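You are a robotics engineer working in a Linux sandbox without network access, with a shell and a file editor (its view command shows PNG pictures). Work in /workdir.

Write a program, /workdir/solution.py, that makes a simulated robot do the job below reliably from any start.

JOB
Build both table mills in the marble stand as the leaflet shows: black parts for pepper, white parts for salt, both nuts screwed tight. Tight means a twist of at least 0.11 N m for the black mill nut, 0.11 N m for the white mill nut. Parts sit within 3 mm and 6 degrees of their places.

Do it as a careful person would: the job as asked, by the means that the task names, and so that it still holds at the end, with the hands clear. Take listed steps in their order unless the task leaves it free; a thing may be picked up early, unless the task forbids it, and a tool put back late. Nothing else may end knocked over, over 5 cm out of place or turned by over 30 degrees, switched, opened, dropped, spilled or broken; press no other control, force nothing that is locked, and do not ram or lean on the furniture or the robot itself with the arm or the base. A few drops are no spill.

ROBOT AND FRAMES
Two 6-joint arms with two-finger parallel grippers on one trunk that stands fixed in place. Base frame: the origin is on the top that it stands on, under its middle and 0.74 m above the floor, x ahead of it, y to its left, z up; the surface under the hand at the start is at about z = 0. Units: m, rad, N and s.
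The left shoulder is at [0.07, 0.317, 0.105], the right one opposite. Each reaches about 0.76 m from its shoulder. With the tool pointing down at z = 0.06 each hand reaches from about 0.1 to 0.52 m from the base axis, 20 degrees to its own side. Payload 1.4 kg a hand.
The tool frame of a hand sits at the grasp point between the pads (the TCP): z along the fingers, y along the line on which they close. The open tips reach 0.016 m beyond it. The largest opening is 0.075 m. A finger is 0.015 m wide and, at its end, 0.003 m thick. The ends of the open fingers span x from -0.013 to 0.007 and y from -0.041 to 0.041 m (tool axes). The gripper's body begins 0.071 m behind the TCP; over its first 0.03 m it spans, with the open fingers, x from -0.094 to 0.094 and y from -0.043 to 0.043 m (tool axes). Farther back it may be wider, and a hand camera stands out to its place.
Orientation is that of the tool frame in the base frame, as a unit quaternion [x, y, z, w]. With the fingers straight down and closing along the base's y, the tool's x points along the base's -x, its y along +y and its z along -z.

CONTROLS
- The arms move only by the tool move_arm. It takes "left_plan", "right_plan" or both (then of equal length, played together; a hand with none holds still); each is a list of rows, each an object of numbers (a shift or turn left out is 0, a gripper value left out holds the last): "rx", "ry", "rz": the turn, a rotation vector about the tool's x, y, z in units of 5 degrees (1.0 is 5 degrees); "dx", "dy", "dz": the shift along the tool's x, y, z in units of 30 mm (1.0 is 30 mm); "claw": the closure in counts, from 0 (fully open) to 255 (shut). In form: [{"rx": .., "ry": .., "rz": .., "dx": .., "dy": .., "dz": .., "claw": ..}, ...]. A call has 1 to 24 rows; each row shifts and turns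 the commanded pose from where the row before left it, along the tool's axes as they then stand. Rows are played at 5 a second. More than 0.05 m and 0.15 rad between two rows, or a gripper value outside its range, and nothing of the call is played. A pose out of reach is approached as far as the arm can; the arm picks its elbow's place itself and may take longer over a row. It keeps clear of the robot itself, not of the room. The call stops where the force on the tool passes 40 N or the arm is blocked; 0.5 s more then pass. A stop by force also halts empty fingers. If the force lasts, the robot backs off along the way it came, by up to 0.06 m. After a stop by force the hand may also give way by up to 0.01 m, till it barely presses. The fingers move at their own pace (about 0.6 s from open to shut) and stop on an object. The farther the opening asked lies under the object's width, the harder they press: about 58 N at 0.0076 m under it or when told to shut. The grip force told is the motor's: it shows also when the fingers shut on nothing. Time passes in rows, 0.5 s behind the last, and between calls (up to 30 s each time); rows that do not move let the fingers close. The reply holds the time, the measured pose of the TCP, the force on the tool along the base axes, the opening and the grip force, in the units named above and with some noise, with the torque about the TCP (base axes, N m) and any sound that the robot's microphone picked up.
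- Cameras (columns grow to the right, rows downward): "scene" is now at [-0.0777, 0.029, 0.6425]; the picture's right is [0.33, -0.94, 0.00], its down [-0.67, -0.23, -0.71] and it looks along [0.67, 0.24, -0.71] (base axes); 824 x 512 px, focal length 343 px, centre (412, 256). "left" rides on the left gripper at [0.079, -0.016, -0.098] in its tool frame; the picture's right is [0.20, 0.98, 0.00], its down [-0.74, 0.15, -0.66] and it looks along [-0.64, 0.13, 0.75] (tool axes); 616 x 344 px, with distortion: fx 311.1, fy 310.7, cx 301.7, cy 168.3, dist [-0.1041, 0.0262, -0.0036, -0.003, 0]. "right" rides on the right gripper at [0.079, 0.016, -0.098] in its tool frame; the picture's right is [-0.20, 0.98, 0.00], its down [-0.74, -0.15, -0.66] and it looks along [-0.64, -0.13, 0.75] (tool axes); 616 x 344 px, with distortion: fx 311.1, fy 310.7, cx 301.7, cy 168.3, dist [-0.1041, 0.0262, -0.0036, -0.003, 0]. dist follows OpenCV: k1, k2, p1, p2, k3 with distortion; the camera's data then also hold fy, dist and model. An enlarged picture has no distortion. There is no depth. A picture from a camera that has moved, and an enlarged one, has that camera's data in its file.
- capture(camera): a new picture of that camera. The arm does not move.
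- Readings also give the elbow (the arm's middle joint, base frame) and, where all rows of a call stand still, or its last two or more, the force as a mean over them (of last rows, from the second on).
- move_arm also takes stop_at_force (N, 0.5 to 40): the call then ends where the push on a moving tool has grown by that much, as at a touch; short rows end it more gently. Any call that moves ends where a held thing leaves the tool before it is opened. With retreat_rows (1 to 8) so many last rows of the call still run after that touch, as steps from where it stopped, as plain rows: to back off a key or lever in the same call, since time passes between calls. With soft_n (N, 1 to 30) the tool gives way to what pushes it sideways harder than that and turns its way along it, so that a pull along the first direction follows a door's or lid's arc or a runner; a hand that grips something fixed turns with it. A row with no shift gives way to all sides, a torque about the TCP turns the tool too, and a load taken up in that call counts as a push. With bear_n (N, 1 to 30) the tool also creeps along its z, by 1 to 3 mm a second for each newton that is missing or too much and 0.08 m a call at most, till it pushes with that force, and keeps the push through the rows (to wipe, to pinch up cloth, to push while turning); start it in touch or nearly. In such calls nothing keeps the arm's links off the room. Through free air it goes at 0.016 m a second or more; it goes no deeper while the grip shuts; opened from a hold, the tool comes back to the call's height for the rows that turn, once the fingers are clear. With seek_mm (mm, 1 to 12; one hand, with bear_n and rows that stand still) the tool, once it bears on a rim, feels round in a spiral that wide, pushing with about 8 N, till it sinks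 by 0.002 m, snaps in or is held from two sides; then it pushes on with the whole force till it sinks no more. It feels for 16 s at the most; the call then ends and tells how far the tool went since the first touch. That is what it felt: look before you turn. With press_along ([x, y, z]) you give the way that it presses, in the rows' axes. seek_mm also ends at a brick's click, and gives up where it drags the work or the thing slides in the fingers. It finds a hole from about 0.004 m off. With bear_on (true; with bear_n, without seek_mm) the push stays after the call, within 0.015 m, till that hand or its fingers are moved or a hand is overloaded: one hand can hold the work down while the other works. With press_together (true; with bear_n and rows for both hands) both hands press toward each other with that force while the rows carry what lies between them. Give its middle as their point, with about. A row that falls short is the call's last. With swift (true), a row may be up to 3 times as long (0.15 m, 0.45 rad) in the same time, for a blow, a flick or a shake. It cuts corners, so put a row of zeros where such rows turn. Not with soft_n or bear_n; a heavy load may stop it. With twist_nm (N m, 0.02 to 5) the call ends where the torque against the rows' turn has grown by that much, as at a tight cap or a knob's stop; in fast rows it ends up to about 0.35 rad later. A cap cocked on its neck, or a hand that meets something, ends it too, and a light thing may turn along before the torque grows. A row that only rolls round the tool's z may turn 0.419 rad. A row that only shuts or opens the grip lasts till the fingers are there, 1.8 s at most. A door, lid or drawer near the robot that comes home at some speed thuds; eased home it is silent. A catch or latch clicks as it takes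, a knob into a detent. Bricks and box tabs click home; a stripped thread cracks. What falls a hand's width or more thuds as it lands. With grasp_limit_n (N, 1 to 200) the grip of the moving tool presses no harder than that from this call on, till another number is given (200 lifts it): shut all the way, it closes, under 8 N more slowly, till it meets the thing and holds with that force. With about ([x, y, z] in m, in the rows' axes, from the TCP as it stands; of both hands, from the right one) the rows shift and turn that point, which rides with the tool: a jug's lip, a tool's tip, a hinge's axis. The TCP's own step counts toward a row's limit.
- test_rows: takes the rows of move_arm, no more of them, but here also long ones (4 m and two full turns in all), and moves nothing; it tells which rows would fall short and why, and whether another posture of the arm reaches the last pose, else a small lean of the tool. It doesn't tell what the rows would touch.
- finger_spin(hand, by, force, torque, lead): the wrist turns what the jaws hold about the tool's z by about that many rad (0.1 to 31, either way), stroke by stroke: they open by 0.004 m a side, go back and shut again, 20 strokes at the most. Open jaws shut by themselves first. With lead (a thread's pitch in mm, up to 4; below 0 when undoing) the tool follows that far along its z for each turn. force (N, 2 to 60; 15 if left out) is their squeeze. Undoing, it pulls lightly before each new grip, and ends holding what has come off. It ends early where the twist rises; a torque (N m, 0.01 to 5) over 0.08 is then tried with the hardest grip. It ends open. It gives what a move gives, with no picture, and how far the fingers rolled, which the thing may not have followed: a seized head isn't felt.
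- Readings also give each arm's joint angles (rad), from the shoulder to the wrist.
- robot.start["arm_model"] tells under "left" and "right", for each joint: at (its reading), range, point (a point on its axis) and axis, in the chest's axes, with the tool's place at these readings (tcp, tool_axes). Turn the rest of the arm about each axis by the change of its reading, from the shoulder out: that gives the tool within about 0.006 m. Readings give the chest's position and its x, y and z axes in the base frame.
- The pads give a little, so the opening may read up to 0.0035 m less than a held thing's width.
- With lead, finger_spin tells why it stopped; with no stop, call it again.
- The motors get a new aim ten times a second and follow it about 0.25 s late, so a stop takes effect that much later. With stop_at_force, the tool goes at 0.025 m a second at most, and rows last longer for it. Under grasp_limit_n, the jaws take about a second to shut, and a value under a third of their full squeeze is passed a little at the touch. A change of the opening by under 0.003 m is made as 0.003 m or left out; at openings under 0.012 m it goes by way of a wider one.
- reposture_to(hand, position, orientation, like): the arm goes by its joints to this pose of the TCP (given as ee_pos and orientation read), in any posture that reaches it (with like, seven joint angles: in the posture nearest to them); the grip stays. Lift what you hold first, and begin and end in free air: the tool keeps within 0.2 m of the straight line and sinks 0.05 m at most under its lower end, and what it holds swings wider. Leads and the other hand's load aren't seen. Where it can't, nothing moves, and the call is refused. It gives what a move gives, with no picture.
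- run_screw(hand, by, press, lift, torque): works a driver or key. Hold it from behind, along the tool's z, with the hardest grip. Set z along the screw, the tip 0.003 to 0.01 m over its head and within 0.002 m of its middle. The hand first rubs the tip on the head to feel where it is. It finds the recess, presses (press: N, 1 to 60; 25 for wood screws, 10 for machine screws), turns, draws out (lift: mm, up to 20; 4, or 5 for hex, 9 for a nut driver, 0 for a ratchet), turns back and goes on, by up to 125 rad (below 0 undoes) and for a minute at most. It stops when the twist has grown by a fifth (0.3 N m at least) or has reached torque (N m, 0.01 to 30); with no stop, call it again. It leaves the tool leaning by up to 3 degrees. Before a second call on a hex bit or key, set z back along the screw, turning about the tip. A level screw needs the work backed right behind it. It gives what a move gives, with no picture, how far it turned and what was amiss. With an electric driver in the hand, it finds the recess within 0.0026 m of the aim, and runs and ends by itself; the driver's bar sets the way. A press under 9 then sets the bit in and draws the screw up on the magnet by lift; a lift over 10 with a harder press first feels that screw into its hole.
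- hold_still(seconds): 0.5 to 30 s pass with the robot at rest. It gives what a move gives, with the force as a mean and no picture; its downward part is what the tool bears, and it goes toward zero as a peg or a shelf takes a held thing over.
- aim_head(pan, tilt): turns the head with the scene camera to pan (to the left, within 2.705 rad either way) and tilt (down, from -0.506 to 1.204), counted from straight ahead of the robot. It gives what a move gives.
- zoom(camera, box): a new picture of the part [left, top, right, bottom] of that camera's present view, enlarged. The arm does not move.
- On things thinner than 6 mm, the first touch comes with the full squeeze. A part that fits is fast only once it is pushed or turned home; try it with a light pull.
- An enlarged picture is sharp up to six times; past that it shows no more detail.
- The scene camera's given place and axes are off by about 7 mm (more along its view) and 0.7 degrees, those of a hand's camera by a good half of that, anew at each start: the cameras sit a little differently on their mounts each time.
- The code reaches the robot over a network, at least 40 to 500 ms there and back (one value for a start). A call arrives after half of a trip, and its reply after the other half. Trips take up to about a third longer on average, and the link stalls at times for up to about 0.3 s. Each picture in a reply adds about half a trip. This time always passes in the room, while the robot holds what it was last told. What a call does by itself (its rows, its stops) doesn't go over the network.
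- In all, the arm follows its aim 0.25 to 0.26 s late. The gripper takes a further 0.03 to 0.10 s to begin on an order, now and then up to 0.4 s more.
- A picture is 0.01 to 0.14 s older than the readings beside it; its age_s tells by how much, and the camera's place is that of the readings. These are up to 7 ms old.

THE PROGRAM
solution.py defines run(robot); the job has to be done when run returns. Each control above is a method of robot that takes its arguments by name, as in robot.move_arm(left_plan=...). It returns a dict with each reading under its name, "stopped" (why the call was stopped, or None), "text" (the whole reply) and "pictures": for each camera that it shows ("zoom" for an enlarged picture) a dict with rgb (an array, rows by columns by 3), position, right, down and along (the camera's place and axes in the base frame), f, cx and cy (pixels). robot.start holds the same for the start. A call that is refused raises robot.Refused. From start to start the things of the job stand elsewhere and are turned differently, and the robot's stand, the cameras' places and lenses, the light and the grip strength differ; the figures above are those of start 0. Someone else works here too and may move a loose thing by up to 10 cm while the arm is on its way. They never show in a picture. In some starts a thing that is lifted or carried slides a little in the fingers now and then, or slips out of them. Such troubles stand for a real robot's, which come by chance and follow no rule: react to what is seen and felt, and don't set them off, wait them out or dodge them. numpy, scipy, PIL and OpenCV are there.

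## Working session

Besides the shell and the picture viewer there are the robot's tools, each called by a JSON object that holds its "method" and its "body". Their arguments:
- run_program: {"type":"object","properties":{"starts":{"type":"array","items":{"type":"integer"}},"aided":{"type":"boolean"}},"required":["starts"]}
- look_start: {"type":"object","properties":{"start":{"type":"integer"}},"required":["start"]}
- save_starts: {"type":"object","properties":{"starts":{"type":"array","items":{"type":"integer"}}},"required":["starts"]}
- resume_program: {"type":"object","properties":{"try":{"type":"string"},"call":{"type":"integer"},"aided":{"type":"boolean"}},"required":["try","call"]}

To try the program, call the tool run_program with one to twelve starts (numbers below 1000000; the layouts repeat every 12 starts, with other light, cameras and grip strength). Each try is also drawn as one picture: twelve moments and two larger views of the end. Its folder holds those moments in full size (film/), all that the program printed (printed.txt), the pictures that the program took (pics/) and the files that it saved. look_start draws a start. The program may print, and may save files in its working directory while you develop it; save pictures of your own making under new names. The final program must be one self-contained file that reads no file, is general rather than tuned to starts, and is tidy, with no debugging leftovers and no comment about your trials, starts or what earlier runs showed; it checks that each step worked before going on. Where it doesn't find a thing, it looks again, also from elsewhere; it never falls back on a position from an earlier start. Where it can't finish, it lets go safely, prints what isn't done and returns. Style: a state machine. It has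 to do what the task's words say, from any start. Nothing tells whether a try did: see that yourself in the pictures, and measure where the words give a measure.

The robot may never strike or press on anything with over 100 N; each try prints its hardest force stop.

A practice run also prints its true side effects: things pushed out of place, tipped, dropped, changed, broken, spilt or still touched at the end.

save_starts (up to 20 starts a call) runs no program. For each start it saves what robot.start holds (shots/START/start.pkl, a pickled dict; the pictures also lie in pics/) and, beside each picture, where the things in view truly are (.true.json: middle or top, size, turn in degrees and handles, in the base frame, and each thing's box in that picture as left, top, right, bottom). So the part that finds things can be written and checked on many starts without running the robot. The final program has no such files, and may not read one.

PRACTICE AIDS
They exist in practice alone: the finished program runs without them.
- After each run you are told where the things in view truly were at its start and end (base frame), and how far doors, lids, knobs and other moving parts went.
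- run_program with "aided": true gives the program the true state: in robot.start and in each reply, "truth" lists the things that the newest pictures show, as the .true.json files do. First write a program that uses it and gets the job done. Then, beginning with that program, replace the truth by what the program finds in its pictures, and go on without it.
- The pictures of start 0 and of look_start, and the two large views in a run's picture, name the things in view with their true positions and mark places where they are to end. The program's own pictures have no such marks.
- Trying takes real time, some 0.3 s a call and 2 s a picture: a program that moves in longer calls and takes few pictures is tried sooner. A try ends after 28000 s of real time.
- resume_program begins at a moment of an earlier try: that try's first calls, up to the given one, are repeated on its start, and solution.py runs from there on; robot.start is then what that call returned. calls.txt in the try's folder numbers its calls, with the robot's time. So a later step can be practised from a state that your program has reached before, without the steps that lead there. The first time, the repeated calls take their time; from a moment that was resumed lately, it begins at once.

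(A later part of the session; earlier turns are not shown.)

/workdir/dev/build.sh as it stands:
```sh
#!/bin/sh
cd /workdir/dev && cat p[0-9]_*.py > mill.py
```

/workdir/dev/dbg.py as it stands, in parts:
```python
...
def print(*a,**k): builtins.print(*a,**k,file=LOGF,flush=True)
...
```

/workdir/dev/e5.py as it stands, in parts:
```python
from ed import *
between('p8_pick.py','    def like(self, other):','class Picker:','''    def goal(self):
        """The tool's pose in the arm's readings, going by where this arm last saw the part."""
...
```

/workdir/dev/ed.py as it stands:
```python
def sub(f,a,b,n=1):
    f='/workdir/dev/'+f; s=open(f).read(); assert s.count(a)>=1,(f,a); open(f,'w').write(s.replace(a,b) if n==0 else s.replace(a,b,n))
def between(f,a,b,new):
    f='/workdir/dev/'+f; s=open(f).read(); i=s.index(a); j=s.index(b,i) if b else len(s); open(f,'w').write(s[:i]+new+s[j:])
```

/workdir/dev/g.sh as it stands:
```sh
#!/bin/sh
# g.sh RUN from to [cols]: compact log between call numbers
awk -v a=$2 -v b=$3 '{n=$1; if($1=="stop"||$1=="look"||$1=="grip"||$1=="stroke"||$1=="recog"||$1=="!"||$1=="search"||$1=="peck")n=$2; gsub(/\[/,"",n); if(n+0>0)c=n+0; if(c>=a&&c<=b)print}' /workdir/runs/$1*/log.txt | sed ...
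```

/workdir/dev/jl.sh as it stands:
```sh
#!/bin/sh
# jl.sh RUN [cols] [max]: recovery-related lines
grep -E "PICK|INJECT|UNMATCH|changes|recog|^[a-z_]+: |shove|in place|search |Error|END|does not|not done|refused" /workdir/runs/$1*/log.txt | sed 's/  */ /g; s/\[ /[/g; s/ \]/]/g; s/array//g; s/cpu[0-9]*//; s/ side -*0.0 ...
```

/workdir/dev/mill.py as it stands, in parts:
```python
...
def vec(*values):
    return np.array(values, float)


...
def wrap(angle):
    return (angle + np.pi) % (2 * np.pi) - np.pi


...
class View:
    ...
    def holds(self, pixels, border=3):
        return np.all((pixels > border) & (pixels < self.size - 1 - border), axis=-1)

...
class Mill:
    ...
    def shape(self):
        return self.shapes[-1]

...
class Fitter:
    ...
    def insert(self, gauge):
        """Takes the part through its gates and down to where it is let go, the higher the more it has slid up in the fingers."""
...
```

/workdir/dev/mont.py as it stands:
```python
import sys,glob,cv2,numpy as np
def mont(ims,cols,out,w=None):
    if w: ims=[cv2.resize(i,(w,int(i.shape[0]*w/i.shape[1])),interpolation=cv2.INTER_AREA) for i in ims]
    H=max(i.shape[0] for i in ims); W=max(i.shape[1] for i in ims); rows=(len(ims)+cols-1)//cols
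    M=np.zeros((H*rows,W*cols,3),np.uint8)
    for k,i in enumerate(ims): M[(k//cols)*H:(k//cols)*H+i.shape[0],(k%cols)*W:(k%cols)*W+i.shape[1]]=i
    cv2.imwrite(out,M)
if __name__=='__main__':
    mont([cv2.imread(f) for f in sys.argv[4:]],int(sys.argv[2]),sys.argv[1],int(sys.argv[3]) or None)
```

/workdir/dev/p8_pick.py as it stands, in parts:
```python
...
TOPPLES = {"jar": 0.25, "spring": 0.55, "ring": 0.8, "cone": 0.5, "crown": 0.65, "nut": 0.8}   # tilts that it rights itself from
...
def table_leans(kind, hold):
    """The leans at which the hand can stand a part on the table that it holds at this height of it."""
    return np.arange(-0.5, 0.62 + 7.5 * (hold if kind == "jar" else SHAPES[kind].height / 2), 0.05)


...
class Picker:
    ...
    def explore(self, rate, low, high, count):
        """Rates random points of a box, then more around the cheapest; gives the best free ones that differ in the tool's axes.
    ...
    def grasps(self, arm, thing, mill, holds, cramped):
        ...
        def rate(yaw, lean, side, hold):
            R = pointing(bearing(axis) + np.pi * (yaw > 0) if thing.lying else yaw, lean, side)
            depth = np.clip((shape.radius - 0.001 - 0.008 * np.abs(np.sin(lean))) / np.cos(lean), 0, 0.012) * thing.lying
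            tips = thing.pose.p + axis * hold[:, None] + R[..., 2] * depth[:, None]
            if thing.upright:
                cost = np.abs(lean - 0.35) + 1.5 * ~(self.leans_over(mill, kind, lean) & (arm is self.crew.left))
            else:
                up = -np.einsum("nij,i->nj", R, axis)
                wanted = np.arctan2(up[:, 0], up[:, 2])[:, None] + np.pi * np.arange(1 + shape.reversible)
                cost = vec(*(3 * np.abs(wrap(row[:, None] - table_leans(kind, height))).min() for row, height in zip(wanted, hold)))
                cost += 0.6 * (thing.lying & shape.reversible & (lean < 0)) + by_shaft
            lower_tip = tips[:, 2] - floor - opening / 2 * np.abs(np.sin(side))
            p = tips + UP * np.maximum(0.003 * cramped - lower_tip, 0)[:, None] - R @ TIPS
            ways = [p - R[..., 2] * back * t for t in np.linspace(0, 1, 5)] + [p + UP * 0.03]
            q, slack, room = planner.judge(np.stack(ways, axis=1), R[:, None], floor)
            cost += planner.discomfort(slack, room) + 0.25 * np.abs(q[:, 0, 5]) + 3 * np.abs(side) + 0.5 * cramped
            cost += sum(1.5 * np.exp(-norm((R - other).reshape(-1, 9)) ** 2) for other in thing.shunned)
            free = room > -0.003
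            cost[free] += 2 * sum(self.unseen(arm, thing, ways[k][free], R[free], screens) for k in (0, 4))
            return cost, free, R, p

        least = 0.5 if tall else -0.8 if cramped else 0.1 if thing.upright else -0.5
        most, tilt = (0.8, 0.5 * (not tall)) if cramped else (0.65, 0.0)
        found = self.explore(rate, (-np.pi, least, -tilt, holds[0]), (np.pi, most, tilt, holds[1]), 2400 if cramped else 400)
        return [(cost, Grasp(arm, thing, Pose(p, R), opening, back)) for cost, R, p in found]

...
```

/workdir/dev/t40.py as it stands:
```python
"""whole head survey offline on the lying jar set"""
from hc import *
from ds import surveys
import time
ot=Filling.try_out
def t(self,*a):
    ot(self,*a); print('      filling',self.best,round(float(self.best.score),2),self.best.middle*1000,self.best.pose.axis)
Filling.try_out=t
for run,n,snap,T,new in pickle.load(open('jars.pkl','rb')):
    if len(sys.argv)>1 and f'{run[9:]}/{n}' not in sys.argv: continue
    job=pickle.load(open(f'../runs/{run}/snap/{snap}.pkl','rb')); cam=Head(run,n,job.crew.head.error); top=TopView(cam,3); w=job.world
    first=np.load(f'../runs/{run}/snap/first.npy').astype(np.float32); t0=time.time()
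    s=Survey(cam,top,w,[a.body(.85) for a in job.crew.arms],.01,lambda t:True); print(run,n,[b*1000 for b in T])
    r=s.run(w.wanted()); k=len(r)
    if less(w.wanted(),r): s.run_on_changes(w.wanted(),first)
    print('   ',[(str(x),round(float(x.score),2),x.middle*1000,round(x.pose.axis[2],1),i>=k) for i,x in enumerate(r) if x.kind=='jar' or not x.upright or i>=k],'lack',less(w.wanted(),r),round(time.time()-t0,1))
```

```bash
cd /workdir/dev; cat > /tmp/e.py <<'E'
from ed import *
sub('p8_pick.py','''                cost = vec(*(3 * np.abs(wrap(row[:, None] - table_leans(kind, height))).min() for row, height in zip(wanted, hold)))
                cost += 0.6 * (thing.lying & shape.reversible & (lean < 0)) + by_shaft
''','''                tilt = vec(*(np.abs(wrap(row[:, None] - table_leans(kind, height))).min() for row, height in zip(wanted, hold)))
                cost = 3 * tilt + 1.5 * (tilt > TOPPLES[kind]) + 0.6 * (thing.lying & shape.reversible & (lean < 0)) + by_shaft
''')
sub('p8_pick.py','''        most, tilt = (0.8, 0.5 * (not tall)) if cramped else (0.65, 0.0)
        found = self.explore(rate, (-np.pi, least, -tilt, holds[0]), (np.pi, most, tilt, holds[1]), 2400 if cramped else 400)''','''        most, sway = (0.8, 0.5 * (not tall)) if cramped else (0.65, 0.0)
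        found = self.explore(rate, (-np.pi, least, -sway, holds[0]), (np.pi, most, sway, holds[1]), 2400 if cramped else 400)''')
E
PYTHONPATH=. python /tmp/e.py; sh build.sh; cat p9_fit.py
```

```text
# ---------------------------------------------------------------------------------- fitting parts in

class Gauge:
    """Tells where a part is in its mill's frame. Each camera measures well across its line of sight."""

    def __init__(self, crew, mill, kind):
        self.crew, self.arm, self.mill, self.kind, self.part = crew, crew.left, mill, kind, SHAPES[kind]
        self.key = 0.044 if kind == "crown" else 0.0        # the height on the part that has to meet its mate
        self.cameras, self.vantages = [self.arm.camera], []
        self.seen, self.bias = {}, {}       # by camera: where it sees the mill, and how it misplaces the held part
        self.place, self.scores = None, []  # of the last reading
        self.frame = Pose(mill.well)        # the mill, in the left arm's readings
        self.neighbours = [(other.shape, Pose(other.well - mill.well)) for other in crew.world.mills if other.parts and other is not mill]
        place = crew.world.stand.shifted(-mill.well)
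        stand = Block(place.point(STAND.corners) / MM, [(place.point(line) / MM, weight) for line, weight in STAND.lines])
        if kind == "jar":
            self.base, self.span, self.marks = stand, (-0.02, 0.02), np.array(circle(0, 0, 0.01, 0.05))
        else:
            self.base = mill.shapes[STEPS.index(kind) - 1]
            self.span, self.marks = (0.02, 0.16), np.array(circle(0, 0, 0.07, 0.028) + circle(0, 0, 0.15, 0.02))
        self.scene = Group([(self.base, ORIGIN)] + self.neighbours + [(stand, ORIGIN)] * (kind != "jar"))

    def expected(self):
        return self.frame.inverse() * self.arm.pose * self.arm.grip

    def fingers(self, place):
        """The left fingers for a camera that sees the mill at `place`."""
        return [(shape, place * self.frame.inverse() * pose) for shape, pose in self.arm.fingers()]

    def screens(self, camera, place):
        """What may hide mill or part from this camera, which sees the mill at `place`."""
        return [(shape, place * pose) for shape, pose in self.neighbours] + [self.arm.body(0.7)] * (camera is self.crew.head)

    def fit_mill(self, camera, part, close, guesses):
        """Fits the mill, in a picture that also holds the part, by guesses of (pose, spread, tilt) until one does well."""
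        place, spread, _ = guesses[0]
        part = place * part
        marks = [part.on_axis(-0.025), part.on_axis(0.028), place.on_axis(GATES[self.kind][0][0] - 0.02)] if close else place.point(self.marks)
        view = camera.look(np.vstack([marks, part.point(self.part.corners)]), 2 * np.max(spread))
        screens = self.screens(camera, place) + self.fingers(place) + [(self.part, part)]
        best = None
        for guess in guesses:
            if best is None or best.score < 0.75:
                fit = Fit(view, self.base, *guess, screens, self.span).run()
                best = fit if best is None or fit.score > best.score + 0.06 else best
        return best

    def first_sight(self, camera, part):
        """Guesses for the mill, from a picture of the stand with all that is in it. A camera errs most in where it points."""
        own = camera is self.arm.camera
        well = self.frame if own else Pose(self.mill.well)
        view = camera.look(well.point(self.scene.corners), 0.02)
        screens = self.fingers(well) + [(self.part, well * part)] + [self.arm.body(0.7)] * (not own)
        pose = rough_fit(view, self.scene, well, screens, np.mean(self.span)).pose
        aimed = well.turned(turn_onto(*(place.on_axis(np.mean(self.span)) - view.eye for place in (well, pose))), view.eye)
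        sight = aimed.p - view.eye
        return [(aimed, lopsided(sight, 0.008, 0.003), lopsided(sight, 0.05, 0.03)), (pose, 0.003, 0.02)][::-1 if own else 1]

    def find_mill(self, camera, part):
        """The fit of the mill for this camera; the part should be at this pose on it."""
        own = camera is self.arm.camera
        if camera not in self.seen:
            fit = self.fit_mill(camera, part, False, self.first_sight(camera, part))
            self.seen[camera] = fit.pose
        elif own:
            fit = self.fit_mill(camera, part, False, [(self.frame, 0.003, 0.015)])
        if not own:
            guesses = [(self.seen[camera], vec(0.002, 0.002, rise), 0.004) for rise in (0.0004, 0.003)]
            fit = self.fit_mill(camera, part, self.kind != "jar", guesses)
        if fit.score < 0.45:
            del self.seen[camera]
            return None
        self.seen[camera] = fit.pose
        self.frame = fit.pose if own else self.frame
        return fit

    def find_hand(self, camera, base, spread):
        """Where the mill would be, going by the left fingers in the picture of another camera; None if they do not show."""
        tool = base.pose * self.frame.inverse() * self.arm.pose
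        shape = finger_pair(1 if tool.local(base.view.eye)[1] > 0 else -1, self.arm.opening)
        screens = self.screens(camera, base.pose) + [(self.base, base.pose), (self.part, base.pose * self.expected())]
        fit = self.hand = Fit(base.view, shape, tool, spread, 0.015, screens).run()
        return fit.pose * tool.inverse() * base.pose if fit.score > 0.5 else None

    def find_part(self, camera, base, guess, sights, held):
        """Fits the part in the mill's picture; near the line on which another camera saw it, if one did."""
        shape, jar = self.part, self.kind == "jar"
        narrow, wide, tilt = (0.008, 0.014, 0.1) if jar else (0.003, 0.012, 0.04)
        for guess, eye, _ in list(sights.values())[:1]:
            line = base.pose.R @ (guess.p - eye)
            narrow, wide, tilt = lopsided(line, 0.003, 0.001), lopsided(line, 0.012, 0.002), 0.03
            if self.kind == "spring" and held:
                shape, narrow = SPRING_END, narrow + lopsided(base.pose.axis, 0.0015, 0.0)
        hand = held and not jar and self.find_hand(camera, base, wide)
        place = hand or base.pose
        screens = self.screens(camera, base.pose) + self.fingers(place) + [(self.base, base.pose)]
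        trusted = hand or jar or not held or len(self.scores) > 1
        for spread, least in [(narrow, 0.36 if held and (jar or shape is SPRING_END) else 0.42)] * bool(trusted) + [(wide, 0.52)] * held:
            fit = Fit(base.view, shape, place * guess, spread, tilt, screens).run()
            if fit.score > least:
                return fit
        return None

    def read(self, resting=None):
        """The part's pose: of the held part, or of one that should be `resting` at this height."""
        arm, sights, held = self.arm, {}, resting is None
        expected = self.expected if held else lambda: Pose(UP * resting)
        for camera in self.cameras:
            own = camera is arm.camera
            if own and self.kind == "jar":
                if held:
                    arm.review_grip()
                continue
            base = self.find_mill(camera, expected())
            if own and held:
                part = arm.review_grip([(self.base, self.frame)])
            else:
                part = base and self.find_part(camera, base, expected(), sights, held)
            if base and part:
                sights[camera] = base.pose.inverse() * part.pose, base.pose.local(base.view.eye), min(base.score, part.score)
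            self.log(camera, base, base and part)
        self.scores = [score for *_, score in sights.values()]
        if not sights:
            raise Gone(f"the {self.kind} is not seen at the {self.mill}")
        if held and len(sights) == 1:
            sights = {camera: (pose.shifted(-self.bias.get(camera, np.zeros(3))), *rest) for camera, (pose, *rest) in sights.items()}
        pose = self.place = self.fuse(sights.values(), expected(), 0.004 if held else 0.0005 if self.kind == "nut" else 0.0015)
        if held:
            if len(sights) > 1:
                self.bias = {camera: seen.on_axis(self.key) - pose.on_axis(self.key) for camera, (seen, *_) in sights.items()}
            part = arm.pose * arm.grip
            self.frame = Pose.along(part.p, self.frame.R @ (expected().axis + UP - pose.axis))
            self.frame = self.frame.shifted(part.on_axis(self.key) - self.frame.point(pose.on_axis(self.key)))
        return pose

    def log(self, *a):
        pass

    def fuse(self, sights, prior, play):
        """Joins the cameras' poses, each weighed by what it can tell, with a prior that has `play` sideways."""
        weights = [np.diag(1 / vec(play, play, 0.006) ** 2)], [np.eye(3) / 0.06 ** 2]
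        values = [prior.on_axis(self.key)], [prior.axis]
        for pose, eye, score in sights:
            distance, way = norm(pose.p - eye), unit(pose.on_axis(self.key) - eye)
            along, sideways = np.outer(way, way), np.outer(*[unit(np.cross(way, UP))] * 2)
            weights[0].append(score ** 2 * ((np.eye(3) - along) / (0.00015 + 0.0005 * distance) ** 2 + along / (0.015 * distance) ** 2))
            weights[1].append(score ** 2 * (sideways / 0.01 ** 2 + (np.eye(3) - sideways) / 0.04 ** 2))
            values[0].append(pose.on_axis(self.key))
            values[1].append(pose.axis)
        point, axis = (np.linalg.solve(sum(W), sum(w @ v for w, v in zip(W, V))) for W, V in zip(weights, values))
        return Pose.along(point - unit(axis) * self.key, unit(axis))

    @property
    def spot(self):
        """How far off the mill's axis the part was last seen."""
        return at_height(self.place.on_axis(self.key), 0)

    def tool_for(self, height, spot):
        """The tool's pose that brings the held part squarely to this height."""
        held = self.arm.pose * self.arm.grip
        turn, key = turn_onto(held.axis, self.frame.axis), held.on_axis(self.key)
        turn *= np.clip(1 - 0.012 / (norm(turn) + 1e-9), 0, 1)
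        return self.arm.pose.turned(turn, key).shifted(spot + UP * (height + self.key) - self.frame.local(key))


class Aim:
    """Where a mill's axis lies in a gauge's readings, which are a little off; each try at a gate tells more."""

    SPOTS = np.stack(grid(*[np.linspace(-4, 4, 33) * MM] * 2, [0.0]), axis=1)

    def __init__(self):
        self.belief = (1 + (norm(self.SPOTS) / (1.6 * MM)) ** 2) ** -2.5

    def chances(self, spots, play):
        """Of getting through from each of these spots, for each place that the axis may have."""
        return 0.5 + 0.5 * np.tanh((play - cdist(spots, self.SPOTS)) / (0.5 * MM))

    def best(self, play):
        return self.SPOTS[np.argmax(self.chances(self.SPOTS, play) @ self.belief)]

    def note(self, spot, play, passed):
        chance = self.chances(spot[None], play)[0]
        self.belief *= 0.15 + (chance if passed else 1 - chance)


class Fitter:
    """Fits the part in the left hand into its mill, and screws nuts down."""

    PUSH = 0.0055       # how far past a gate a part is told to go
    SAFE = 20           # N; the force that stops a part's moves over a mill
    SWING = 1.6         # of one stroke at a nut
    NUT_HOLD, NUT_OPENING = 0.007, 0.04

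    def __init__(self, crew):
        self.crew, self.world, self.arm = crew, crew.world, crew.left

    def berth(self, mill, kind, grip):
        """A posture that holds a part, gripped like this, over its mill; None if there is none."""
        if grip.axis[2] > -0.7 or grip.axis[0] > 0.05 or abs(grip.local(TIPS)[2] - HOLDS[kind]) > 0.015:
            return None
        spins = TURNS + self.crew.chance.uniform(0, 0.17)
        stations = [(HOVERS[kind], 0.0), (GATES[kind][0][0], 0.0), (RELEASES[kind] + 0.003, 0.0)]
        stations += [(SEATS[kind], -self.SWING * share) for share in (0.33, 0.67, 1.0)] * (kind == "nut")
        upright = Pose.along(np.zeros(3), grip.axis).R.T
        R = np.array([[rot(UP * (spin + swing)) @ upright for _, swing in stations] for spin in spins])
        p = mill.well + np.array([UP * height for height, _ in stations]) - R @ grip.p
        planner = self.crew.planner(self.arm, 2 * SHAPES[kind].radius + 0.02, without=(mill, STAND))
        q, slack, room = planner.judge(p, R)
        cost = planner.discomfort(slack, room) + 0.5 * np.abs(q[:, 0, 5] + q[:, -1, 5])
        if kind == "jar":
            cost += 1.5 * planner.hiding(q[:, 1], mill.well + circle(0, 0, 0.014, 0.04)[::4], self.crew.head.whole.eye)
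        else:
            cost += 0.8 * unit(R[:, 0] @ self.arm.camera.sight * vec(1, 1, 0))[:, 1] ** 2     # the right camera looks along y
        return q[np.argmin(cost), 0] if room[np.argmin(cost)] > 0 else None

    def approach(self, mill, kind, posture):
        """Brings the left hand over a mill and has that watched."""
        self.crew.travel(self.arm, posture)
        gauge = Gauge(self.crew, mill, kind)
        self.watch(gauge)
        return gauge

    def watch(self, gauge):
        """Brings the right hand's camera to a new place from which it sees the mill from the side; if need be, the head helps."""
        crew, mill, jar = self.crew, gauge.mill, gauge.kind == "jar"
        heights = (0.1, 0.125, 0.148, 0.155 + gauge.part.height / 2)
        points = mill.well + (circle(0, 0, 0.014, 0.03)[:40:5] if jar else [(0.02 * (-1) ** i, 0, z) for i, z in enumerate(heights)])
        screens = self.world.solids(without=(mill, STAND)) + [self.arm.body(0.5)]
        screens += [(drum(18, 160), Pose(other.well)) for other in self.world.mills if other.parts and other is not mill]
        partner = crew.head.whole.eye if jar else self.arm.pose.point(self.arm.camera.place)
        for leans in ((0.25, 0.4, 0.55), (0.6, 0.75, 0.9))[not jar:]:
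            posture = crew.planner(crew.right, WIDEST).vantage(points, screens, leans, partner, gauge.vantages)
            if posture is not None:
                break
        helpers = [crew.right.camera] * (posture is not None) + [crew.head] * (jar or posture is None or len(gauge.vantages) > 0)
        gauge.cameras, gauge.seen = [self.arm.camera] + helpers, {}
        if posture is not None:
            crew.right.open(WIDEST)
            crew.travel(crew.right, posture)
            gauge.vantages.append(crew.right.pose.point(crew.right.camera.place))

    def hover(self, mill, kind, height):
        """Opens the left hand; gives a posture over the mill from which it could grip this part at this height of it."""
        self.arm.open(2 * SHAPES[kind].radius + 0.02)
        for lean in (0.35, 0.45, 0.55, 0.65)[kind == "jar":]:
            posture = self.berth(mill, kind, tips_at(UP * height, pointing(0.0, lean)).inverse())
            if posture is not None:
                return posture
        raise Trouble(f"the left hand cannot get at the {kind} of the {mill}")

    def move_part(self, gauge, height, aim):
        """Moves the part to this height and toward the aim; a small miss only in part, as the joints stick and slip."""
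        miss = gauge.spot - aim
        self.arm.slide(gauge.tool_for(height, aim + 0.3 * miss * (norm(miss) < 0.0025)), step=0.006, stop_at_force=self.SAFE)
        self.arm.check_load()
        gauge.read()

    def align(self, gauge, gate, aim, play):
        """Brings the part in line just over a gate, sinking a little with each correction."""
        tolerance = max(0.8 * play, 0.9 * MM)
        for clear in (0.011, 0.008, 0.006, 0.005, 0.004, 0.004, 0.004, None):
            miss, tilt, over = norm(gauge.spot - aim), angle_between(gauge.place.axis, UP), gauge.place.p[2] - gate
            if max(miss / tolerance, tilt / 0.035) < (1 if clear else 2.5) and 0.001 < over < 0.009:
                return
            if clear:
                self.move_part(gauge, gate + np.clip(over, 0.004, clear), aim)
        raise Trouble(f"the {gauge.kind} does not come in line with the {gauge.mill}")

    def peck(self, gauge, rise, shift, sink):
        """Lifts the part, shifts it and pushes it down, by steps from where the arm was told to be; tells whether the force stopped that."""
        steps = [UP * rise * t for t in (0, 0.5, 1)] + [shift + UP * (rise - sink * t) for t in (0, 0, 0.4, 0.7, 1)]
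        stopped = self.arm.play(self.arm.rows([self.arm.pose.shifted(step) for step in steps]), stop_at_force=self.SAFE)
        self.arm.check_load()
        gauge.read()
        return stopped

    def pass_gate(self, gauge, gate, play, aim):
        """Tries the part at a gate with short pushes, each time where it most likely gets through."""
        for _ in range(4):
            self.align(gauge, gate, aim.best(play), play)
            if play > 3 * MM:
                return
            rise, sink = 0.0, gauge.place.p[2] - gate + self.PUSH
            for _ in range(4):
                stopped = self.peck(gauge, rise, 0.8 * (aim.best(play) - gauge.spot), sink)
                passed = gauge.place.p[2] < gate - 0.002
                aim.note(gauge.spot, play, passed)
                if passed:
                    return
                if stopped:
                    break
                rise = sink = self.PUSH + 0.004
            self.lift(gauge, 0.005 + self.PUSH * (not stopped))
        raise Trouble(f"the {gauge.kind} keeps catching on the {gauge.mill}")

    def lift(self, gauge, rise):
        self.arm.slide(self.arm.pose.shifted(UP * rise), step=0.004)
        gauge.read()

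    def sight(self, gauge):
        """The first reading of the held part; one that goes onto a shaft needs two cameras."""
        for attempt in range(5):
            if attempt in (2, 4):
                self.watch(gauge)
            self.arm.check_load()
                gauge.read()
            if len(gauge.scores) > (gauge.kind != "jar"):
                return gauge.place
        raise Trouble(f"no two cameras see the {gauge.kind} over the {gauge.mill}")

    def insert(self, gauge):
        """Takes the part through its gates and down to where it is let go, the higher the more it has slid up in the fingers."""
        kind, aim, height = gauge.kind, Aim(), self.sight(gauge).p[2]
        for gate, play in GATES[kind]:
            if gate < height + 0.003:
                self.pass_gate(gauge, gate, play, aim)
        slid = np.clip(HOLDS[kind] - self.arm.grip.local(TIPS)[2], 0, 0.005) * (kind in ("spring", "cone"))
        if gauge.place.p[2] > RELEASES[kind] + slid + 0.0015:
            self.arm.slide(gauge.tool_for(RELEASES[kind] + slid - 0.001, (gauge.spot + aim.best(play)) / 2), step=0.004, stop_at_force=12)

    def fit_in(self, gauge):
        arm, kind = self.arm, gauge.kind
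        self.insert(gauge)
        if kind == "nut":
            self.start_thread(gauge)
        arm.let_go()
        gauge.mill.add(kind)
        if kind != "nut":
            arm.slide(arm.pose.shifted(-arm.pose.axis * 0.05), step=0.008)

    @staticmethod
    def seated(gauge):
        """Whether the part that was let go sits in its place, rather than at a gate."""
        low = SEATS[gauge.kind]
        high, places = RELEASES["nut"] if gauge.kind == "nut" else low, {}
        for height in [high] + [gate for gate, _ in GATES[gauge.kind] if gate > high + 0.005]:
            if max(places, default=0.0) < 1.2:
                    place = gauge.read(resting=height)
                    places[sum(gauge.scores) + 0.1 * (height == high)] = place
        if not places:
            raise Gone(f"the {gauge.kind} is not seen on the {gauge.mill}")
        place = gauge.place = places[max(places)]
        return low - 0.004 < place.p[2] < high + 0.003 and norm(place.p[:2]) < 0.004 and angle_between(place.axis, UP) < 0.1

    def arc(self, frame, angle, step):
        """The poses that turn the hand about the mill's axis."""
        return [self.arm.pose.turned(frame.axis * turn, frame.p) for turn in np.linspace(0, angle, int(abs(angle) / step) + 2)]

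    def pressed_stroke(self, frame, press, twist):
        """Presses the held nut along the mill's axis and turns it; tells whether the twist stopped that at once."""
        arm, before = self.arm, self.arm.pose
        down = [float(v) for v in -frame.axis @ arm.pose.R]
        stopped = arm.play(arm.rows([arm.pose] * 5 + self.arc(frame, -self.SWING, 0.085)), bear_n=press, press_along=down, twist_nm=twist)
        if not stopped:
            arm.slide(arm.pose.shifted(UP * press * 0.4 * MM))
        self.turned = norm(rotvec_of(arm.pose.R @ before.R.T))
        return stopped and self.turned < 0.35

    def start_thread(self, gauge):
        """Turns the nut onto its thread, and tries it with a light pull."""
        self.pressed_stroke(gauge.frame, 5, 0.3)
        self.arm.check_load()
        self.arm.slide(self.arm.pose.shifted(UP * 0.004), step=0.002, stop_at_force=10)
        if gauge.read().p[2] > RELEASES["nut"] + 0.0015:
            raise Trouble(f"the nut did not take the thread of the {gauge.mill}")
        self.arm.slide(self.arm.pose.shifted(-UP * 0.003), step=0.002, stop_at_force=8)

    def aim_at_nut(self, gauge, height, axes):
        """Sets the open fingers round the nut; tells how high the nut is."""
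        for _ in range(5):
            height = gauge.read(resting=height).p[2]
            goal = tips_at(gauge.frame.on_axis(height + self.NUT_HOLD), axes)
            miss = norm(goal.p - self.arm.pose.p)
            if miss > 0.0015:
                self.arm.slide(goal, step=0.005, stop_at_force=12 if miss > 0.004 else None)
            if miss < 0.004 and norm(goal.p - self.arm.pose.p) < 0.002:
                return height
        raise Trouble(f"the fingers do not get round the nut of the {gauge.mill}")

    def screw(self, mill):
        """Runs the nut down with light strokes; then presses, so that the jar holds, and turns till the twist rises."""
        self.crew.travel(self.arm, self.hover(mill, "nut", self.NUT_HOLD))
        arm, gauge = self.arm, Gauge(self.crew, mill, "nut")
        arm.open(self.NUT_OPENING)
        heights = [gauge.read(resting=RELEASES["nut"] - 0.003).p[2]]
        axes = rot(turn_onto(UP, gauge.frame.axis)) @ arm.pose.R
        heights.append(self.aim_at_nut(gauge, heights[-1], axes))
        while heights[-1] > SEATS["nut"] + 0.0011 and (len(heights) < 8 or heights[-1] < heights[-7] - 0.0005):
            arc = self.arc(gauge.frame, -self.SWING, 0.146)
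            arm.play([arm.claw_row(0.0), *arm.rows(arc), arm.claw_row(self.NUT_OPENING), *arm.rows(arc[::-1])], grasp_limit_n=GRIP_FORCE)
            self.report(heights[-1], False, False)
            heights.append(self.aim_at_nut(gauge, heights[-1], axes))
        stops, nut = 0, Thing("nut", mill.colour, Pose(mill.well))
        for press in np.minimum(np.linspace(13, 25, 30), 19):
            arm.take(nut, gauge.frame * Pose(UP * heights[-1]), GRIP_FORCE + 10)
            stops = stops + 1 if self.pressed_stroke(gauge.frame, press, 0.33) else 0
            self.report(heights[-1], press, stops)
            arm.open(self.NUT_OPENING)
            arm.load = None
            if stops == 2:
                if heights[-1] > SEATS["nut"] + 0.002:
                    raise Trouble(f"the nut of the {mill} jams above its seat")
                arm.slide(arm.pose.shifted(0.04 * UP - 0.02 * arm.pose.axis), step=0.01)
                mill.tight = True
                return
            back = rotvec_of(axes @ arm.pose.R.T) @ gauge.frame.axis
            lift = UP * max(0.0, heights[-1] + self.NUT_HOLD + 0.002 - gauge.frame.local(arm.pose.point(TIPS))[2])
            arm.play(arm.rows([arm.pose] + [pose.shifted(lift) for pose in self.arc(gauge.frame, back, 0.146)]))
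            heights.append(self.aim_at_nut(gauge, heights[-1], axes))
        raise Trouble(f"the nut of the {mill} does not get tight")

    def report(self, *a):
        pass
```

```bash
cd /workdir; cat > solution.py <<'E'
import sys; sys.path.insert(0,'/workdir/dev')
import mill, dbg, traceback
dbg.OPT.update(pkl=True,snap=True,cap=2600,drop={k:.6 for k in mill.STEPS},most={k:1 for k in mill.STEPS},only_to_mill=True,share=(.1,.9))
def run(robot):
    try: mill.run(robot)
    except Exception as e: dbg.print(traceback.format_exc()); print(repr(e))
    finally: dbg.print(dbg.now(),'END')
E
du -sh runs
```

```text
27G	runs
```

{"method": "run_program", "body": {"starts": [27,28,29,31], "aided": true}}

```text
start 27: the program ran to its end; ended at 1482 s after 1342 calls; force stops 0; side effects: none; picture: runs/031_start27/film.png
truly, at the start (base frame, m): marble mill stand middle [0.368, 0.299, 0.013], turned -89.0 degrees; peppercorn jar middle [0.404, 0.023, 0.074], turned 116.0 degrees; mill spring middle [0.451, 0.374, 0.008], turned -151.0 degrees; black grinding ring middle [0.417, 0.106, 0.012], turned -120.0 degrees; black grinding cone middle [0.407, 0.441, 0.01], turned -131.0 degrees; steel mill crown middle [0.558, -0.094, 0.025], turned -149.0 degrees; rock salt jar middle [0.208, 0.096, 0.074], turned -10.0 degrees; mill spring middle [0.292, 0.373, 0.008], turned 109.0 degrees; white grinding ring middle [0.142, 0.427, 0.012], turned -114.0 degrees; steel mill crown middle [0.315, 0.092, 0.025], turned 99.0 degrees; white mill nut middle [0.397, -0.076, 0.009], turned 50.0 degrees; red crossbar middle [0.4, -0.3, 0.021], turned 0.0 degrees; bar rest middle [0.4, -0.255, 0.007], turned 0.0 degrees; funnel bridge middle [0.4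, -0.215, 0.018], turned 0.0 degrees; black thumb nut middle [0.465, -0.43, 0.009], turned -180.0 degrees; red press base middle [0.35, -0.465, 0.097], turned -90.0 degrees
truly, at the end (base frame, m): marble mill stand middle [0.368, 0.299, 0.013], turned -89.0 degrees; peppercorn jar middle [0.377, 0.355, 0.086], turned 133.0 degrees; mill spring middle [0.378, 0.246, 0.116], turned 171.0 degrees; black grinding ring middle [0.377, 0.355, 0.12], turned 135.0 degrees; black grinding cone middle [0.377, 0.355, 0.134], turned 103.0 degrees; steel mill crown middle [0.379, 0.245, 0.127], turned -172.0 degrees; rock salt jar middle [0.379, 0.245, 0.086], turned -55.0 degrees; steel mill crown middle [0.376, 0.355, 0.127], turned -5.0 degrees; black mill nut middle [0.377, 0.355, 0.16], turned 171.0 degrees; white mill nut middle [0.379, 0.245, 0.16], turned 26.0 degrees

start 28: the program ran to its end; ended at 1046 s after 1074 calls; force stops 0; side effects: none; picture: runs/031_start28/film.png
truly, at the start (base frame, m): marble mill stand middle [0.338, 0.267, 0.013], turned -91.0 degrees; peppercorn jar middle [0.152, 0.009, 0.074], turned -17.0 degrees; mill spring middle [0.327, 0.04, 0.008], turned 61.0 degrees; black grinding ring middle [0.466, 0.256, 0.012], turned 56.0 degrees; black grinding cone middle [0.435, 0.351, 0.01], turned -29.0 degrees; steel mill crown middle [0.226, -0.203, 0.025], turned -3.0 degrees; rock salt jar middle [0.461, -0.208, 0.074], turned -94.0 degrees; mill spring middle [0.411, 0.414, 0.008], turned -139.0 degrees; white grinding ring middle [0.157, 0.236, 0.012], turned 41.0 degrees; steel mill crown middle [0.402, 0.102, 0.025], turned 177.0 degrees; black mill nut middle [0.31, 0.421, 0.009], turned -99.0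 degrees; white mill nut middle [0.492, 0.396, 0.009], turned -48.0 degrees; funnel bridge middle [0.4, -0.315, 0.018], turned 0.0 degrees; bar rest middle [0.4, -0.355, 0.007], turned 0.0 degrees; red crossbar middle [0.4, -0.4, 0.021], turned 0.0 degrees; mill parts board middle [0.245, 0.235, 0.01], turned -90.0 degrees
truly, at the end (base frame, m): marble mill stand middle [0.338, 0.267, 0.013], turned -91.0 degrees; peppercorn jar middle [0.345, 0.322, 0.086], turned 57.0 degrees; black grinding ring middle [0.345, 0.321, 0.12], turned 86.0 degrees; black grinding cone middle [0.616, 0.368, 0.011], turned 48.0 degrees; steel mill crown middle [0.227, -0.205, 0.025], turned -1.0 degrees; rock salt jar middle [0.346, 0.211, 0.086], turned 170.0 degrees; mill spring middle [0.345, 0.321, 0.116], turned -128.0 degrees; white grinding ring middle [0.347, 0.211, 0.12], turned 156.0 degrees; white grinding cone middle [0.196, 0.431, 0.01], turned -80.0 degrees; steel mill crown middle [0.402, 0.102, 0.025], turned 177.0 degrees; black mill nut middle [0.31, 0.421, 0.009], turned -99.0 degrees; white mill nut middle [0.493, 0.379, 0.009], turned -51.0 degrees

start 29: the program ran to its end; ended at 2244 s after 1905 calls; force stops 0; side effects: none; picture: runs/031_start29/film.png
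truly, at the start (base frame, m): marble mill stand middle [0.29, 0.274, 0.013], turned -93.0 degrees; peppercorn jar middle [0.39, 0.026, 0.074], turned 3.0 degrees; mill spring middle [0.302, 0.082, 0.008], turned 33.0 degrees; black grinding ring middle [0.346, 0.527, 0.012], turned -144.0 degrees; black grinding cone middle [0.567, 0.394, 0.01], turned 140.0 degrees; steel mill crown middle [0.15, -0.104, 0.025], turned -178.0 degrees; rock salt jar middle [0.06, 0.128, 0.074], turned -156.0 degrees; mill spring middle [0.251, 0.133, 0.008], turned 84.0 degrees; white grinding ring middle [0.246, 0.496, 0.012], turned 103.0 degrees; steel mill crown middle [0.146, 0.045, 0.025], turned -81.0 degrees; black mill nut middle [0.399, 0.281, 0.009], turned -88.0 degrees; white mill nut middle [0.357, -0.045, 0.009], turned 75.0 degrees; funnel bridge middle [0.35, -0.265, 0.018], turned 0.0 degrees; red crossbar middle [0.35, -0.35, 0.021], turned 0.0 degrees; bar rest middle [0.35, -0.305, 0.007], turned 0.0 degrees; black thumb nut middle [0.415, -0.48, 0.009], turned -180.0 degrees
truly, at the end (base frame, m): marble mill stand middle [0.29, 0.274, 0.013], turned -93.0 degrees; peppercorn jar middle [0.302, 0.328, 0.086], turned 50.0 degrees; black grinding ring middle [0.302, 0.327, 0.12], turned 114.0 degrees; black grinding cone middle [0.301, 0.328, 0.134], turned 134.0 degrees; steel mill crown middle [0.297, 0.219, 0.127], turned 50.0 degrees; rock salt jar middle [0.298, 0.219, 0.086], turned 122.0 degrees; steel mill crown middle [0.301, 0.327, 0.127], turned -4.0 degrees; black mill nut middle [0.37, 0.259, 0.009], turned 57.0 degrees; white mill nut middle [0.298, 0.219, 0.16], turned 10.0 degrees

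start 31: the program ran to its end; ended at 3947 s after 2600 calls; force stops 0; side effects: tm pepper cone is still touched; picture: runs/031_start31/film.png
truly, at the start (base frame, m): marble mill stand middle [0.298, 0.165, 0.013], turned -86.0 degrees; peppercorn jar middle [0.372, -0.311, 0.074], turned -87.0 degrees; mill spring middle [0.153, -0.142, 0.008], turned -138.0 degrees; black grinding ring middle [0.182, -0.01, 0.012], turned 141.0 degrees; black grinding cone middle [0.245, 0.37, 0.01], turned 9.0 degrees; steel mill crown middle [0.516, -0.348, 0.025], turned -107.0 degrees; rock salt jar middle [0.32, -0.203, 0.074], turned -126.0 degrees; mill spring middle [0.434, 0.099, 0.008], turned -103.0 degrees; white grinding ring middle [0.444, 0.256, 0.012], turned 126.0 degrees; white grinding cone middle [0.296, -0.297, 0.01], turned 10.0 degrees; steel mill crown middle [0.406, 0.032, 0.025], turned -177.0 degrees; black mill nut middle [0.402, 0.192, 0.009], turned 132.0 degrees; white mill nut middle [0.531, 0.309, 0.009], turned 131.0 degrees; funnel bridge middle [0.35, -0.415, 0.018], turned 0.0 degrees; bar rest middle [0.35, -0.455, 0.007], turned 0.0 degrees; red crossbar middle [0.35, -0.5, 0.021], turned 0.0 degrees
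truly, at the end (base frame, m): marble mill stand middle [0.298, 0.165, 0.013], turned -86.0 degrees; peppercorn jar middle [0.303, 0.22, 0.086], turned 2.0 degrees; black grinding ring middle [0.303, 0.22, 0.12], turned 125.0 degrees; black grinding cone middle [0.439, 0.332, 0.036], turned 35.0 degrees; steel mill crown middle [0.516, -0.348, 0.025], turned -107.0 degrees; rock salt jar middle [0.31, 0.109, 0.086], turned -105.0 degrees; mill spring middle [0.309, 0.11, 0.116], turned -48.0 degrees; white grinding ring middle [0.309, 0.11, 0.12], turned 157.0 degrees; white grinding cone middle [0.296, -0.297, 0.01], turned 10.0 degrees; steel mill crown middle [0.406, 0.032, 0.025], turned -177.0 degrees; black mill nut middle [0.402, 0.192, 0.009], turned 132.0 degrees; white mill nut middle [0.531, 0.309, 0.009], turned 131.0 degrees; mill parts board middle [0.195, 0.136, 0.01], turned -90.0 degrees; leaflet middle [0.574, 0.0, 0.133], turned -90.0 degrees
RuntimeError('cap')
```

```bash
cd /workdir/dev; for s in 27 28; do echo == $s; sh jl.sh 031_start$s 190 200 | grep -v "^ recog.*+1.0:0.[789]" | cut -c1-200; done
```

```text
== 27
[48 t14 ] PICK left black jar [404.6 22.9 74.] lean 0.5 open 0.075 hold 0.076
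 INJECT 66 black jar row 4 at [387.6 49.8 146.]
deliver: injected: the held thing left the tool
[112 t52 ] PICK left black jar [326.5 92.3 44.7] lying lean 0.65 open 0.075 hold 0.051
 recog 115 jar+0.2:0.68/0.76 jar+1.0:0.31/0.33 pale 0.34 det 0.54 off [0.2 0.2 -3.8]
[172 t110 ] PICK left black jar [348.5 38.5 74.] lean 0.5 open 0.075 hold 0.076
the jar of the pepper mill is in place
[219 t170 ] PICK left white jar [208.7 95.9 74.] lean 0.5 open 0.075 hold 0.076
the jar of the salt mill is in place
[267 t220 ] PICK left steel spring [292.6 373.7 8.] lean 0.54 open 0.033 hold 0.011
 INJECT 281 steel spring row 6 at [290. 373.1 127.9]
deliver: injected: the held thing left the tool
[309 t243 ] PICK left steel spring [296.4 374.8 8.] lean 0.59 open 0.033 hold 0.011
the spring of the pepper mill is in place
[362 t306 ] PICK left steel spring [452.6 375.5 8.] lean 0.35 side -0.1 open 0.025 hold 0.011
the spring of the salt mill is in place
[413 t356 ] PICK left black ring [417.6 105.7 12.] lean 0.35 open 0.054 hold 0.012
the ring of the pepper mill is in place
[466 t407 ] PICK left white ring [142.6 427.9 12.] lean 0.32 open 0.054 hold 0.012
the ring of the salt mill is in place
[528 t460 ] PICK left black cone [408.3 442.2 10.] lean 0.58 open 0.043 hold 0.009
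 INJECT 542 black cone row 6 at [395.9 445.2 196.4]
deliver: injected: the held thing left the tool
[570 t495 ] PICK left black cone [478.9 480.4 11.7] lying lean 0.54 side -0.33 open 0.035 hold 0.006
 recog 573 cone-0.0:0.80/0.81 cone-0.0:0.80/0.81 cone+0.0:0.66/0.66 cone-0.0:0.56/0.55 pale 0.26 det 0.68 off [1.4 -0.4 -3.6]
deliver: the left arm stopped in row 15 (left hand): the held thing left the tool
[616 t534 ] PICK left black cone [288.5 525.1 11.7] lying lean -0.42 open 0.043 hold 0.007
 recog 620 cone-0.1:0.81/0.83 cone-0.1:0.81/0.83 cone-0.0:0.67/0.68 cone-0.0:0.53/0.52 pale 0.34 det 0.91 off [-2. 0.7 2.4]
[657 t566 ] PICK left black cone [262.8 547.8 10.] lean 0.49 open 0.043 hold 0.009
the cone of the pepper mill is in place
[703 t627 ] PICK left white cone [225.1 412.1 19.] lean 0.35 open 0.043 hold 0.009
the cone of the salt mill is in place
[750 t679 ] PICK left steel crown [271.9 126.3 25.] lean 0.35 open 0.074 hold 0.025
the crown of the pepper mill is in place
[815 t738 ] PICK right steel crown [556.8 -93.8 25.] lean 0.41 open 0.074 hold 0.025
[855 t768 ] PICK left steel crown [308. 70. 25.] lean 0.35 open 0.074 hold 0.025
the crown of the salt mill is in place
[913 t827 ] PICK left black nut [346.6 579. 8.5] lean 0.65 open 0.046 hold 0.005
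 INJECT 931 black nut row 15 at [337. 345.2 217.9]
deliver: injected: the held thing left the tool
 changes 952 [('black nut', 0.72, ([339.9, 371.9, 34.5]), ([0., 0., 1.]))]
[956 t863 ] PICK left black nut [339.9 371.9 34.5] lean 0.6 side -0.5 open 0.038 hold 0.012
pick: the left arm stopped in row 3 (left hand): the held thing left the tool
 changes 993 [('black nut', 0.67, ([340.1, 367.3, 34.5]), ([0., 0., 1.]))]
[996 t886 ] PICK left black nut [340.1 367.3 34.5] lean -0.58 side -0.19 open 0.038 hold 0.007
[1036 t939 ] PICK left black nut [319.6 94.8 8.5] lean 0.35 open 0.046 hold 0.005
the nut of the pepper mill is in place
[1185 t1213 ] PICK left white nut [397.3 -76.4 8.5] lean 0.36 open 0.046 hold 0.005
the nut of the salt mill is in place
[1342 t1481 ] END
== 28
[42 t16 ] PICK left black jar [152.6 9. 74.] lean 0.5 open 0.075 hold 0.076
the jar of the pepper mill is in place
[93 t87 ] PICK right white jar [463.2 -209.2 74.] lean 0.5 open 0.075 hold 0.076
[142 t119 ] PICK left white jar [212. -11. 74.] lean 0.5 open 0.075 hold 0.076
 INJECT 160 white jar row 3 at [205.7 17.1 143.3]
deliver: injected: the held thing left the tool
[199 t163 ] PICK left white jar [127.8 81.9 28.9] lying lean 0.65 open 0.075 hold 0.024
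 recog 202 jar+0.0:0.85/0.72 jar+1.0:0.36/0.38 pale 1.67 det 0.87 off [-2.4 11.4 -9.5]
[256 t251 ] PICK left white jar [154.4 -59.5 26.6] lying lean 0.21 open 0.026 hold 0.141
 recog 259 jar+0.0:0.68/0.70 jar+1.0:0.43/0.31 pale 1.81 det 1.18 off [-2.3 12.2 -2.6]
[309 t307 ] PICK left white jar [209.5 -15.8 74.] lean 0.5 open 0.075 hold 0.076
the jar of the salt mill is in place
[365 t366 ] PICK left steel spring [327.7 39.9 8.] lean 0.35 open 0.033 hold 0.011
 INJECT 383 steel spring row 7 at [373. 194.8 169.3]
deliver: injected: the held thing left the tool
[410 t395 ] PICK left steel spring [413.8 415.9 8.] lean 0.34 open 0.033 hold 0.011
the spring of the pepper mill is in place
[466 t470 ] PICK left steel spring [356.1 117.5 8.] lean 0.55 open 0.033 hold 0.011
the spring of the salt mill is in place
[519 t530 ] PICK left black ring [468.9 257.6 12.] lean 0.34 open 0.054 hold 0.012
 INJECT 533 black ring row 8 at [443.3 257.9 223.1]
deliver: injected: the held thing left the tool
[558 t556 ] PICK left black ring [483.1 246.4 12.] lean 0.36 open 0.054 hold 0.012
the ring of the pepper mill is in place
[614 t631 ] PICK left white ring [157.2 236.2 12.] lean 0.34 side -0.24 open 0.046 hold 0.012
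the ring of the salt mill is in place
[668 t690 ] PICK left black cone [437.6 352.6 10.] lean 0.29 open 0.043 hold 0.009
 INJECT 686 black cone row 13 at [354.1 327.1 208.8]
deliver: injected: the held thing left the tool
 UNMATCHED [('black grinding cone', ([605., 364., 11.]), 90)]
check: the cone is not seen on the pepper mill
[746 t775 ] PICK left black cone [606.1 366.7 11.7] lying lean -0.51 side -0.45 open 0.035 hold 0.014
 recog 749 cone+0.0:0.70/0.71 cone-0.0:0.54/0.53 cone+0.0:0.45/0.44 cone-0.1:0.45/0.43 pale 0.65 det 0.68 off [1.1 -5.6 0.5]
pick: the black cone was lost from sight
[774 t794 ] PICK left black cone [606.1 366.7 11.7] lying lean -0.51 side -0.45 open 0.035 hold 0.014
 recog 777 cone+0.0:0.70/0.70 cone-0.0:0.54/0.53 cone+0.0:0.50/0.49 cone+0.0:0.49/0.47 pale 0.63 det 0.71 off [1. -3.6 0.6]
pick: the black cone was lost from sight
[802 t822 ] PICK left black cone [606.1 366.7 11.7] lying lean -0.51 side -0.45 open 0.035 hold 0.014
 recog 805 cone+0.0:0.68/0.69 cone+0.0:0.49/0.48 cone-0.0:0.47/0.46 cone-0.1:0.46/0.43 pale 0.67 det 0.72 off [1. -4.1 0.4]
pick: the black cone was lost from sight
[830 t850 ] PICK left black cone [606.1 366.7 11.7] lying lean -0.52 side -0.42 open 0.035 hold 0.014
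 recog 834 cone+0.0:0.71/0.72 cone+0.0:0.68/0.69 cone+0.0:0.43/0.41 nut-1.0:0.45/0.43 pale 0.53 det 0.64 off [0.8 -4.3 0.9]
pick: the black cone was lost from sight
[862 t882 ] PICK left black cone [606.1 366.7 11.7] lying lean -0.52 side -0.43 open 0.035 hold 0.014
 recog 865 cone+0.0:0.71/0.72 cone+0.1:0.49/0.47 cone+0.0:0.45/0.43 cone+1.0:0.49/0.46 pale 0.64 det 0.71 off [2.7 -2.2 0.6]
pick: the black cone was lost from sight
[893 t914 ] PICK left black cone [606.1 366.7 11.7] lying lean -0.49 side -0.49 open 0.035 hold 0.014
 recog 896 cone+0.0:0.52/0.52 cone-0.0:0.49/0.48 cone-0.0:0.52/0.51 cone+0.0:0.44/0.42 pale 0.5 det 0.65 off [8.7 -1.1 5.3]
pick: the black cone is not where it was seen
choose: neither hand can get at the black cone
choose: neither hand can get at the black cone
choose: neither hand can get at the black cone
choose: neither hand can get at the black cone
choose: neither hand can get at the black cone
choose: neither hand can get at the black cone
choose: neither hand can get at the black cone
[1068 t937 ] PICK left black cone [616.6 370.5 11.7] lying lean -0.5 side -0.49 open 0.035 hold 0.014
 recog 1071 cone+0.0:0.72/0.73 cone+0.0:0.64/0.64 cone-0.1:0.55/0.55 cone-0.0:0.47/0.46 pale 0.55 det 0.66 off [1.4 -3.1 1.8]
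choose: neither hand can get at the black cone
not done: the pepper mill lacks its cone, crown, nut
not done: the salt mill lacks its cone, crown, nut
[1074 t1046 ] END
```

```bash
cd /workdir/dev; sh g.sh 031_start28 744 780 200; cat ovs.py; python ovs.py 031_start28 4 440 749 751 753 755 896 1071
```

```text
[746 t775 cpu151] PICK left black cone [606.1 366.7 11.7] lying lean -0.51 side -0.45 open 0.035 hold 0.014
 recog 749 cone+0.0:0.70/0.71 cone-0.0:0.54/0.53 cone+0.0:0.45/0.44 cone-0.1:0.45/0.43 pale 0.65 det 0.68 off [1.1 -5.6 0.5]
 look 752 0.70 d0.4 [-9.5 1.1 37.8]
 look 754 0.41 d0.4 [-14. 2.2 21.5]
pick: the black cone was lost from sight
[754 t786 cpu152] RECOVER
[755 t788 cpu152] SURVEY
 stand [339. 268.1] -91.0 lack [] clutter 10 crs0.81 crs0.85 nub0.81 cow0.88 nuw0.86 cob0.81L
[774 t794 cpu157] PICK left black cone [606.1 366.7 11.7] lying lean -0.51 side -0.45 open 0.035 hold 0.014
 recog 777 cone+0.0:0.70/0.70 cone-0.0:0.54/0.53 cone+0.0:0.50/0.49 cone+0.0:0.49/0.47 pale 0.63 det 0.71 off [1. -3.6 0.6]
 look 780 0.74 d0.4 [-10.7 3.2 37.4]
import sys,glob,cv2,os
from mont import mont
run,cols,w=sys.argv[1],int(sys.argv[2]),int(sys.argv[3]); sel=[]
F=sorted(glob.glob(f'/workdir/runs/{run}*/ov/*.jpg'),key=lambda f:int(f.split('_')[-1][:-4]))
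for a in sys.argv[4:]:
    lo,hi=(a.split('-')*2)[:2]
    sel+=[f for f in F if int(lo)<=int(os.path.basename(f)[:4])<=int(hi)]
mont([cv2.imread(f) for f in sel],cols,'/tmp/a.png',w or None)
```

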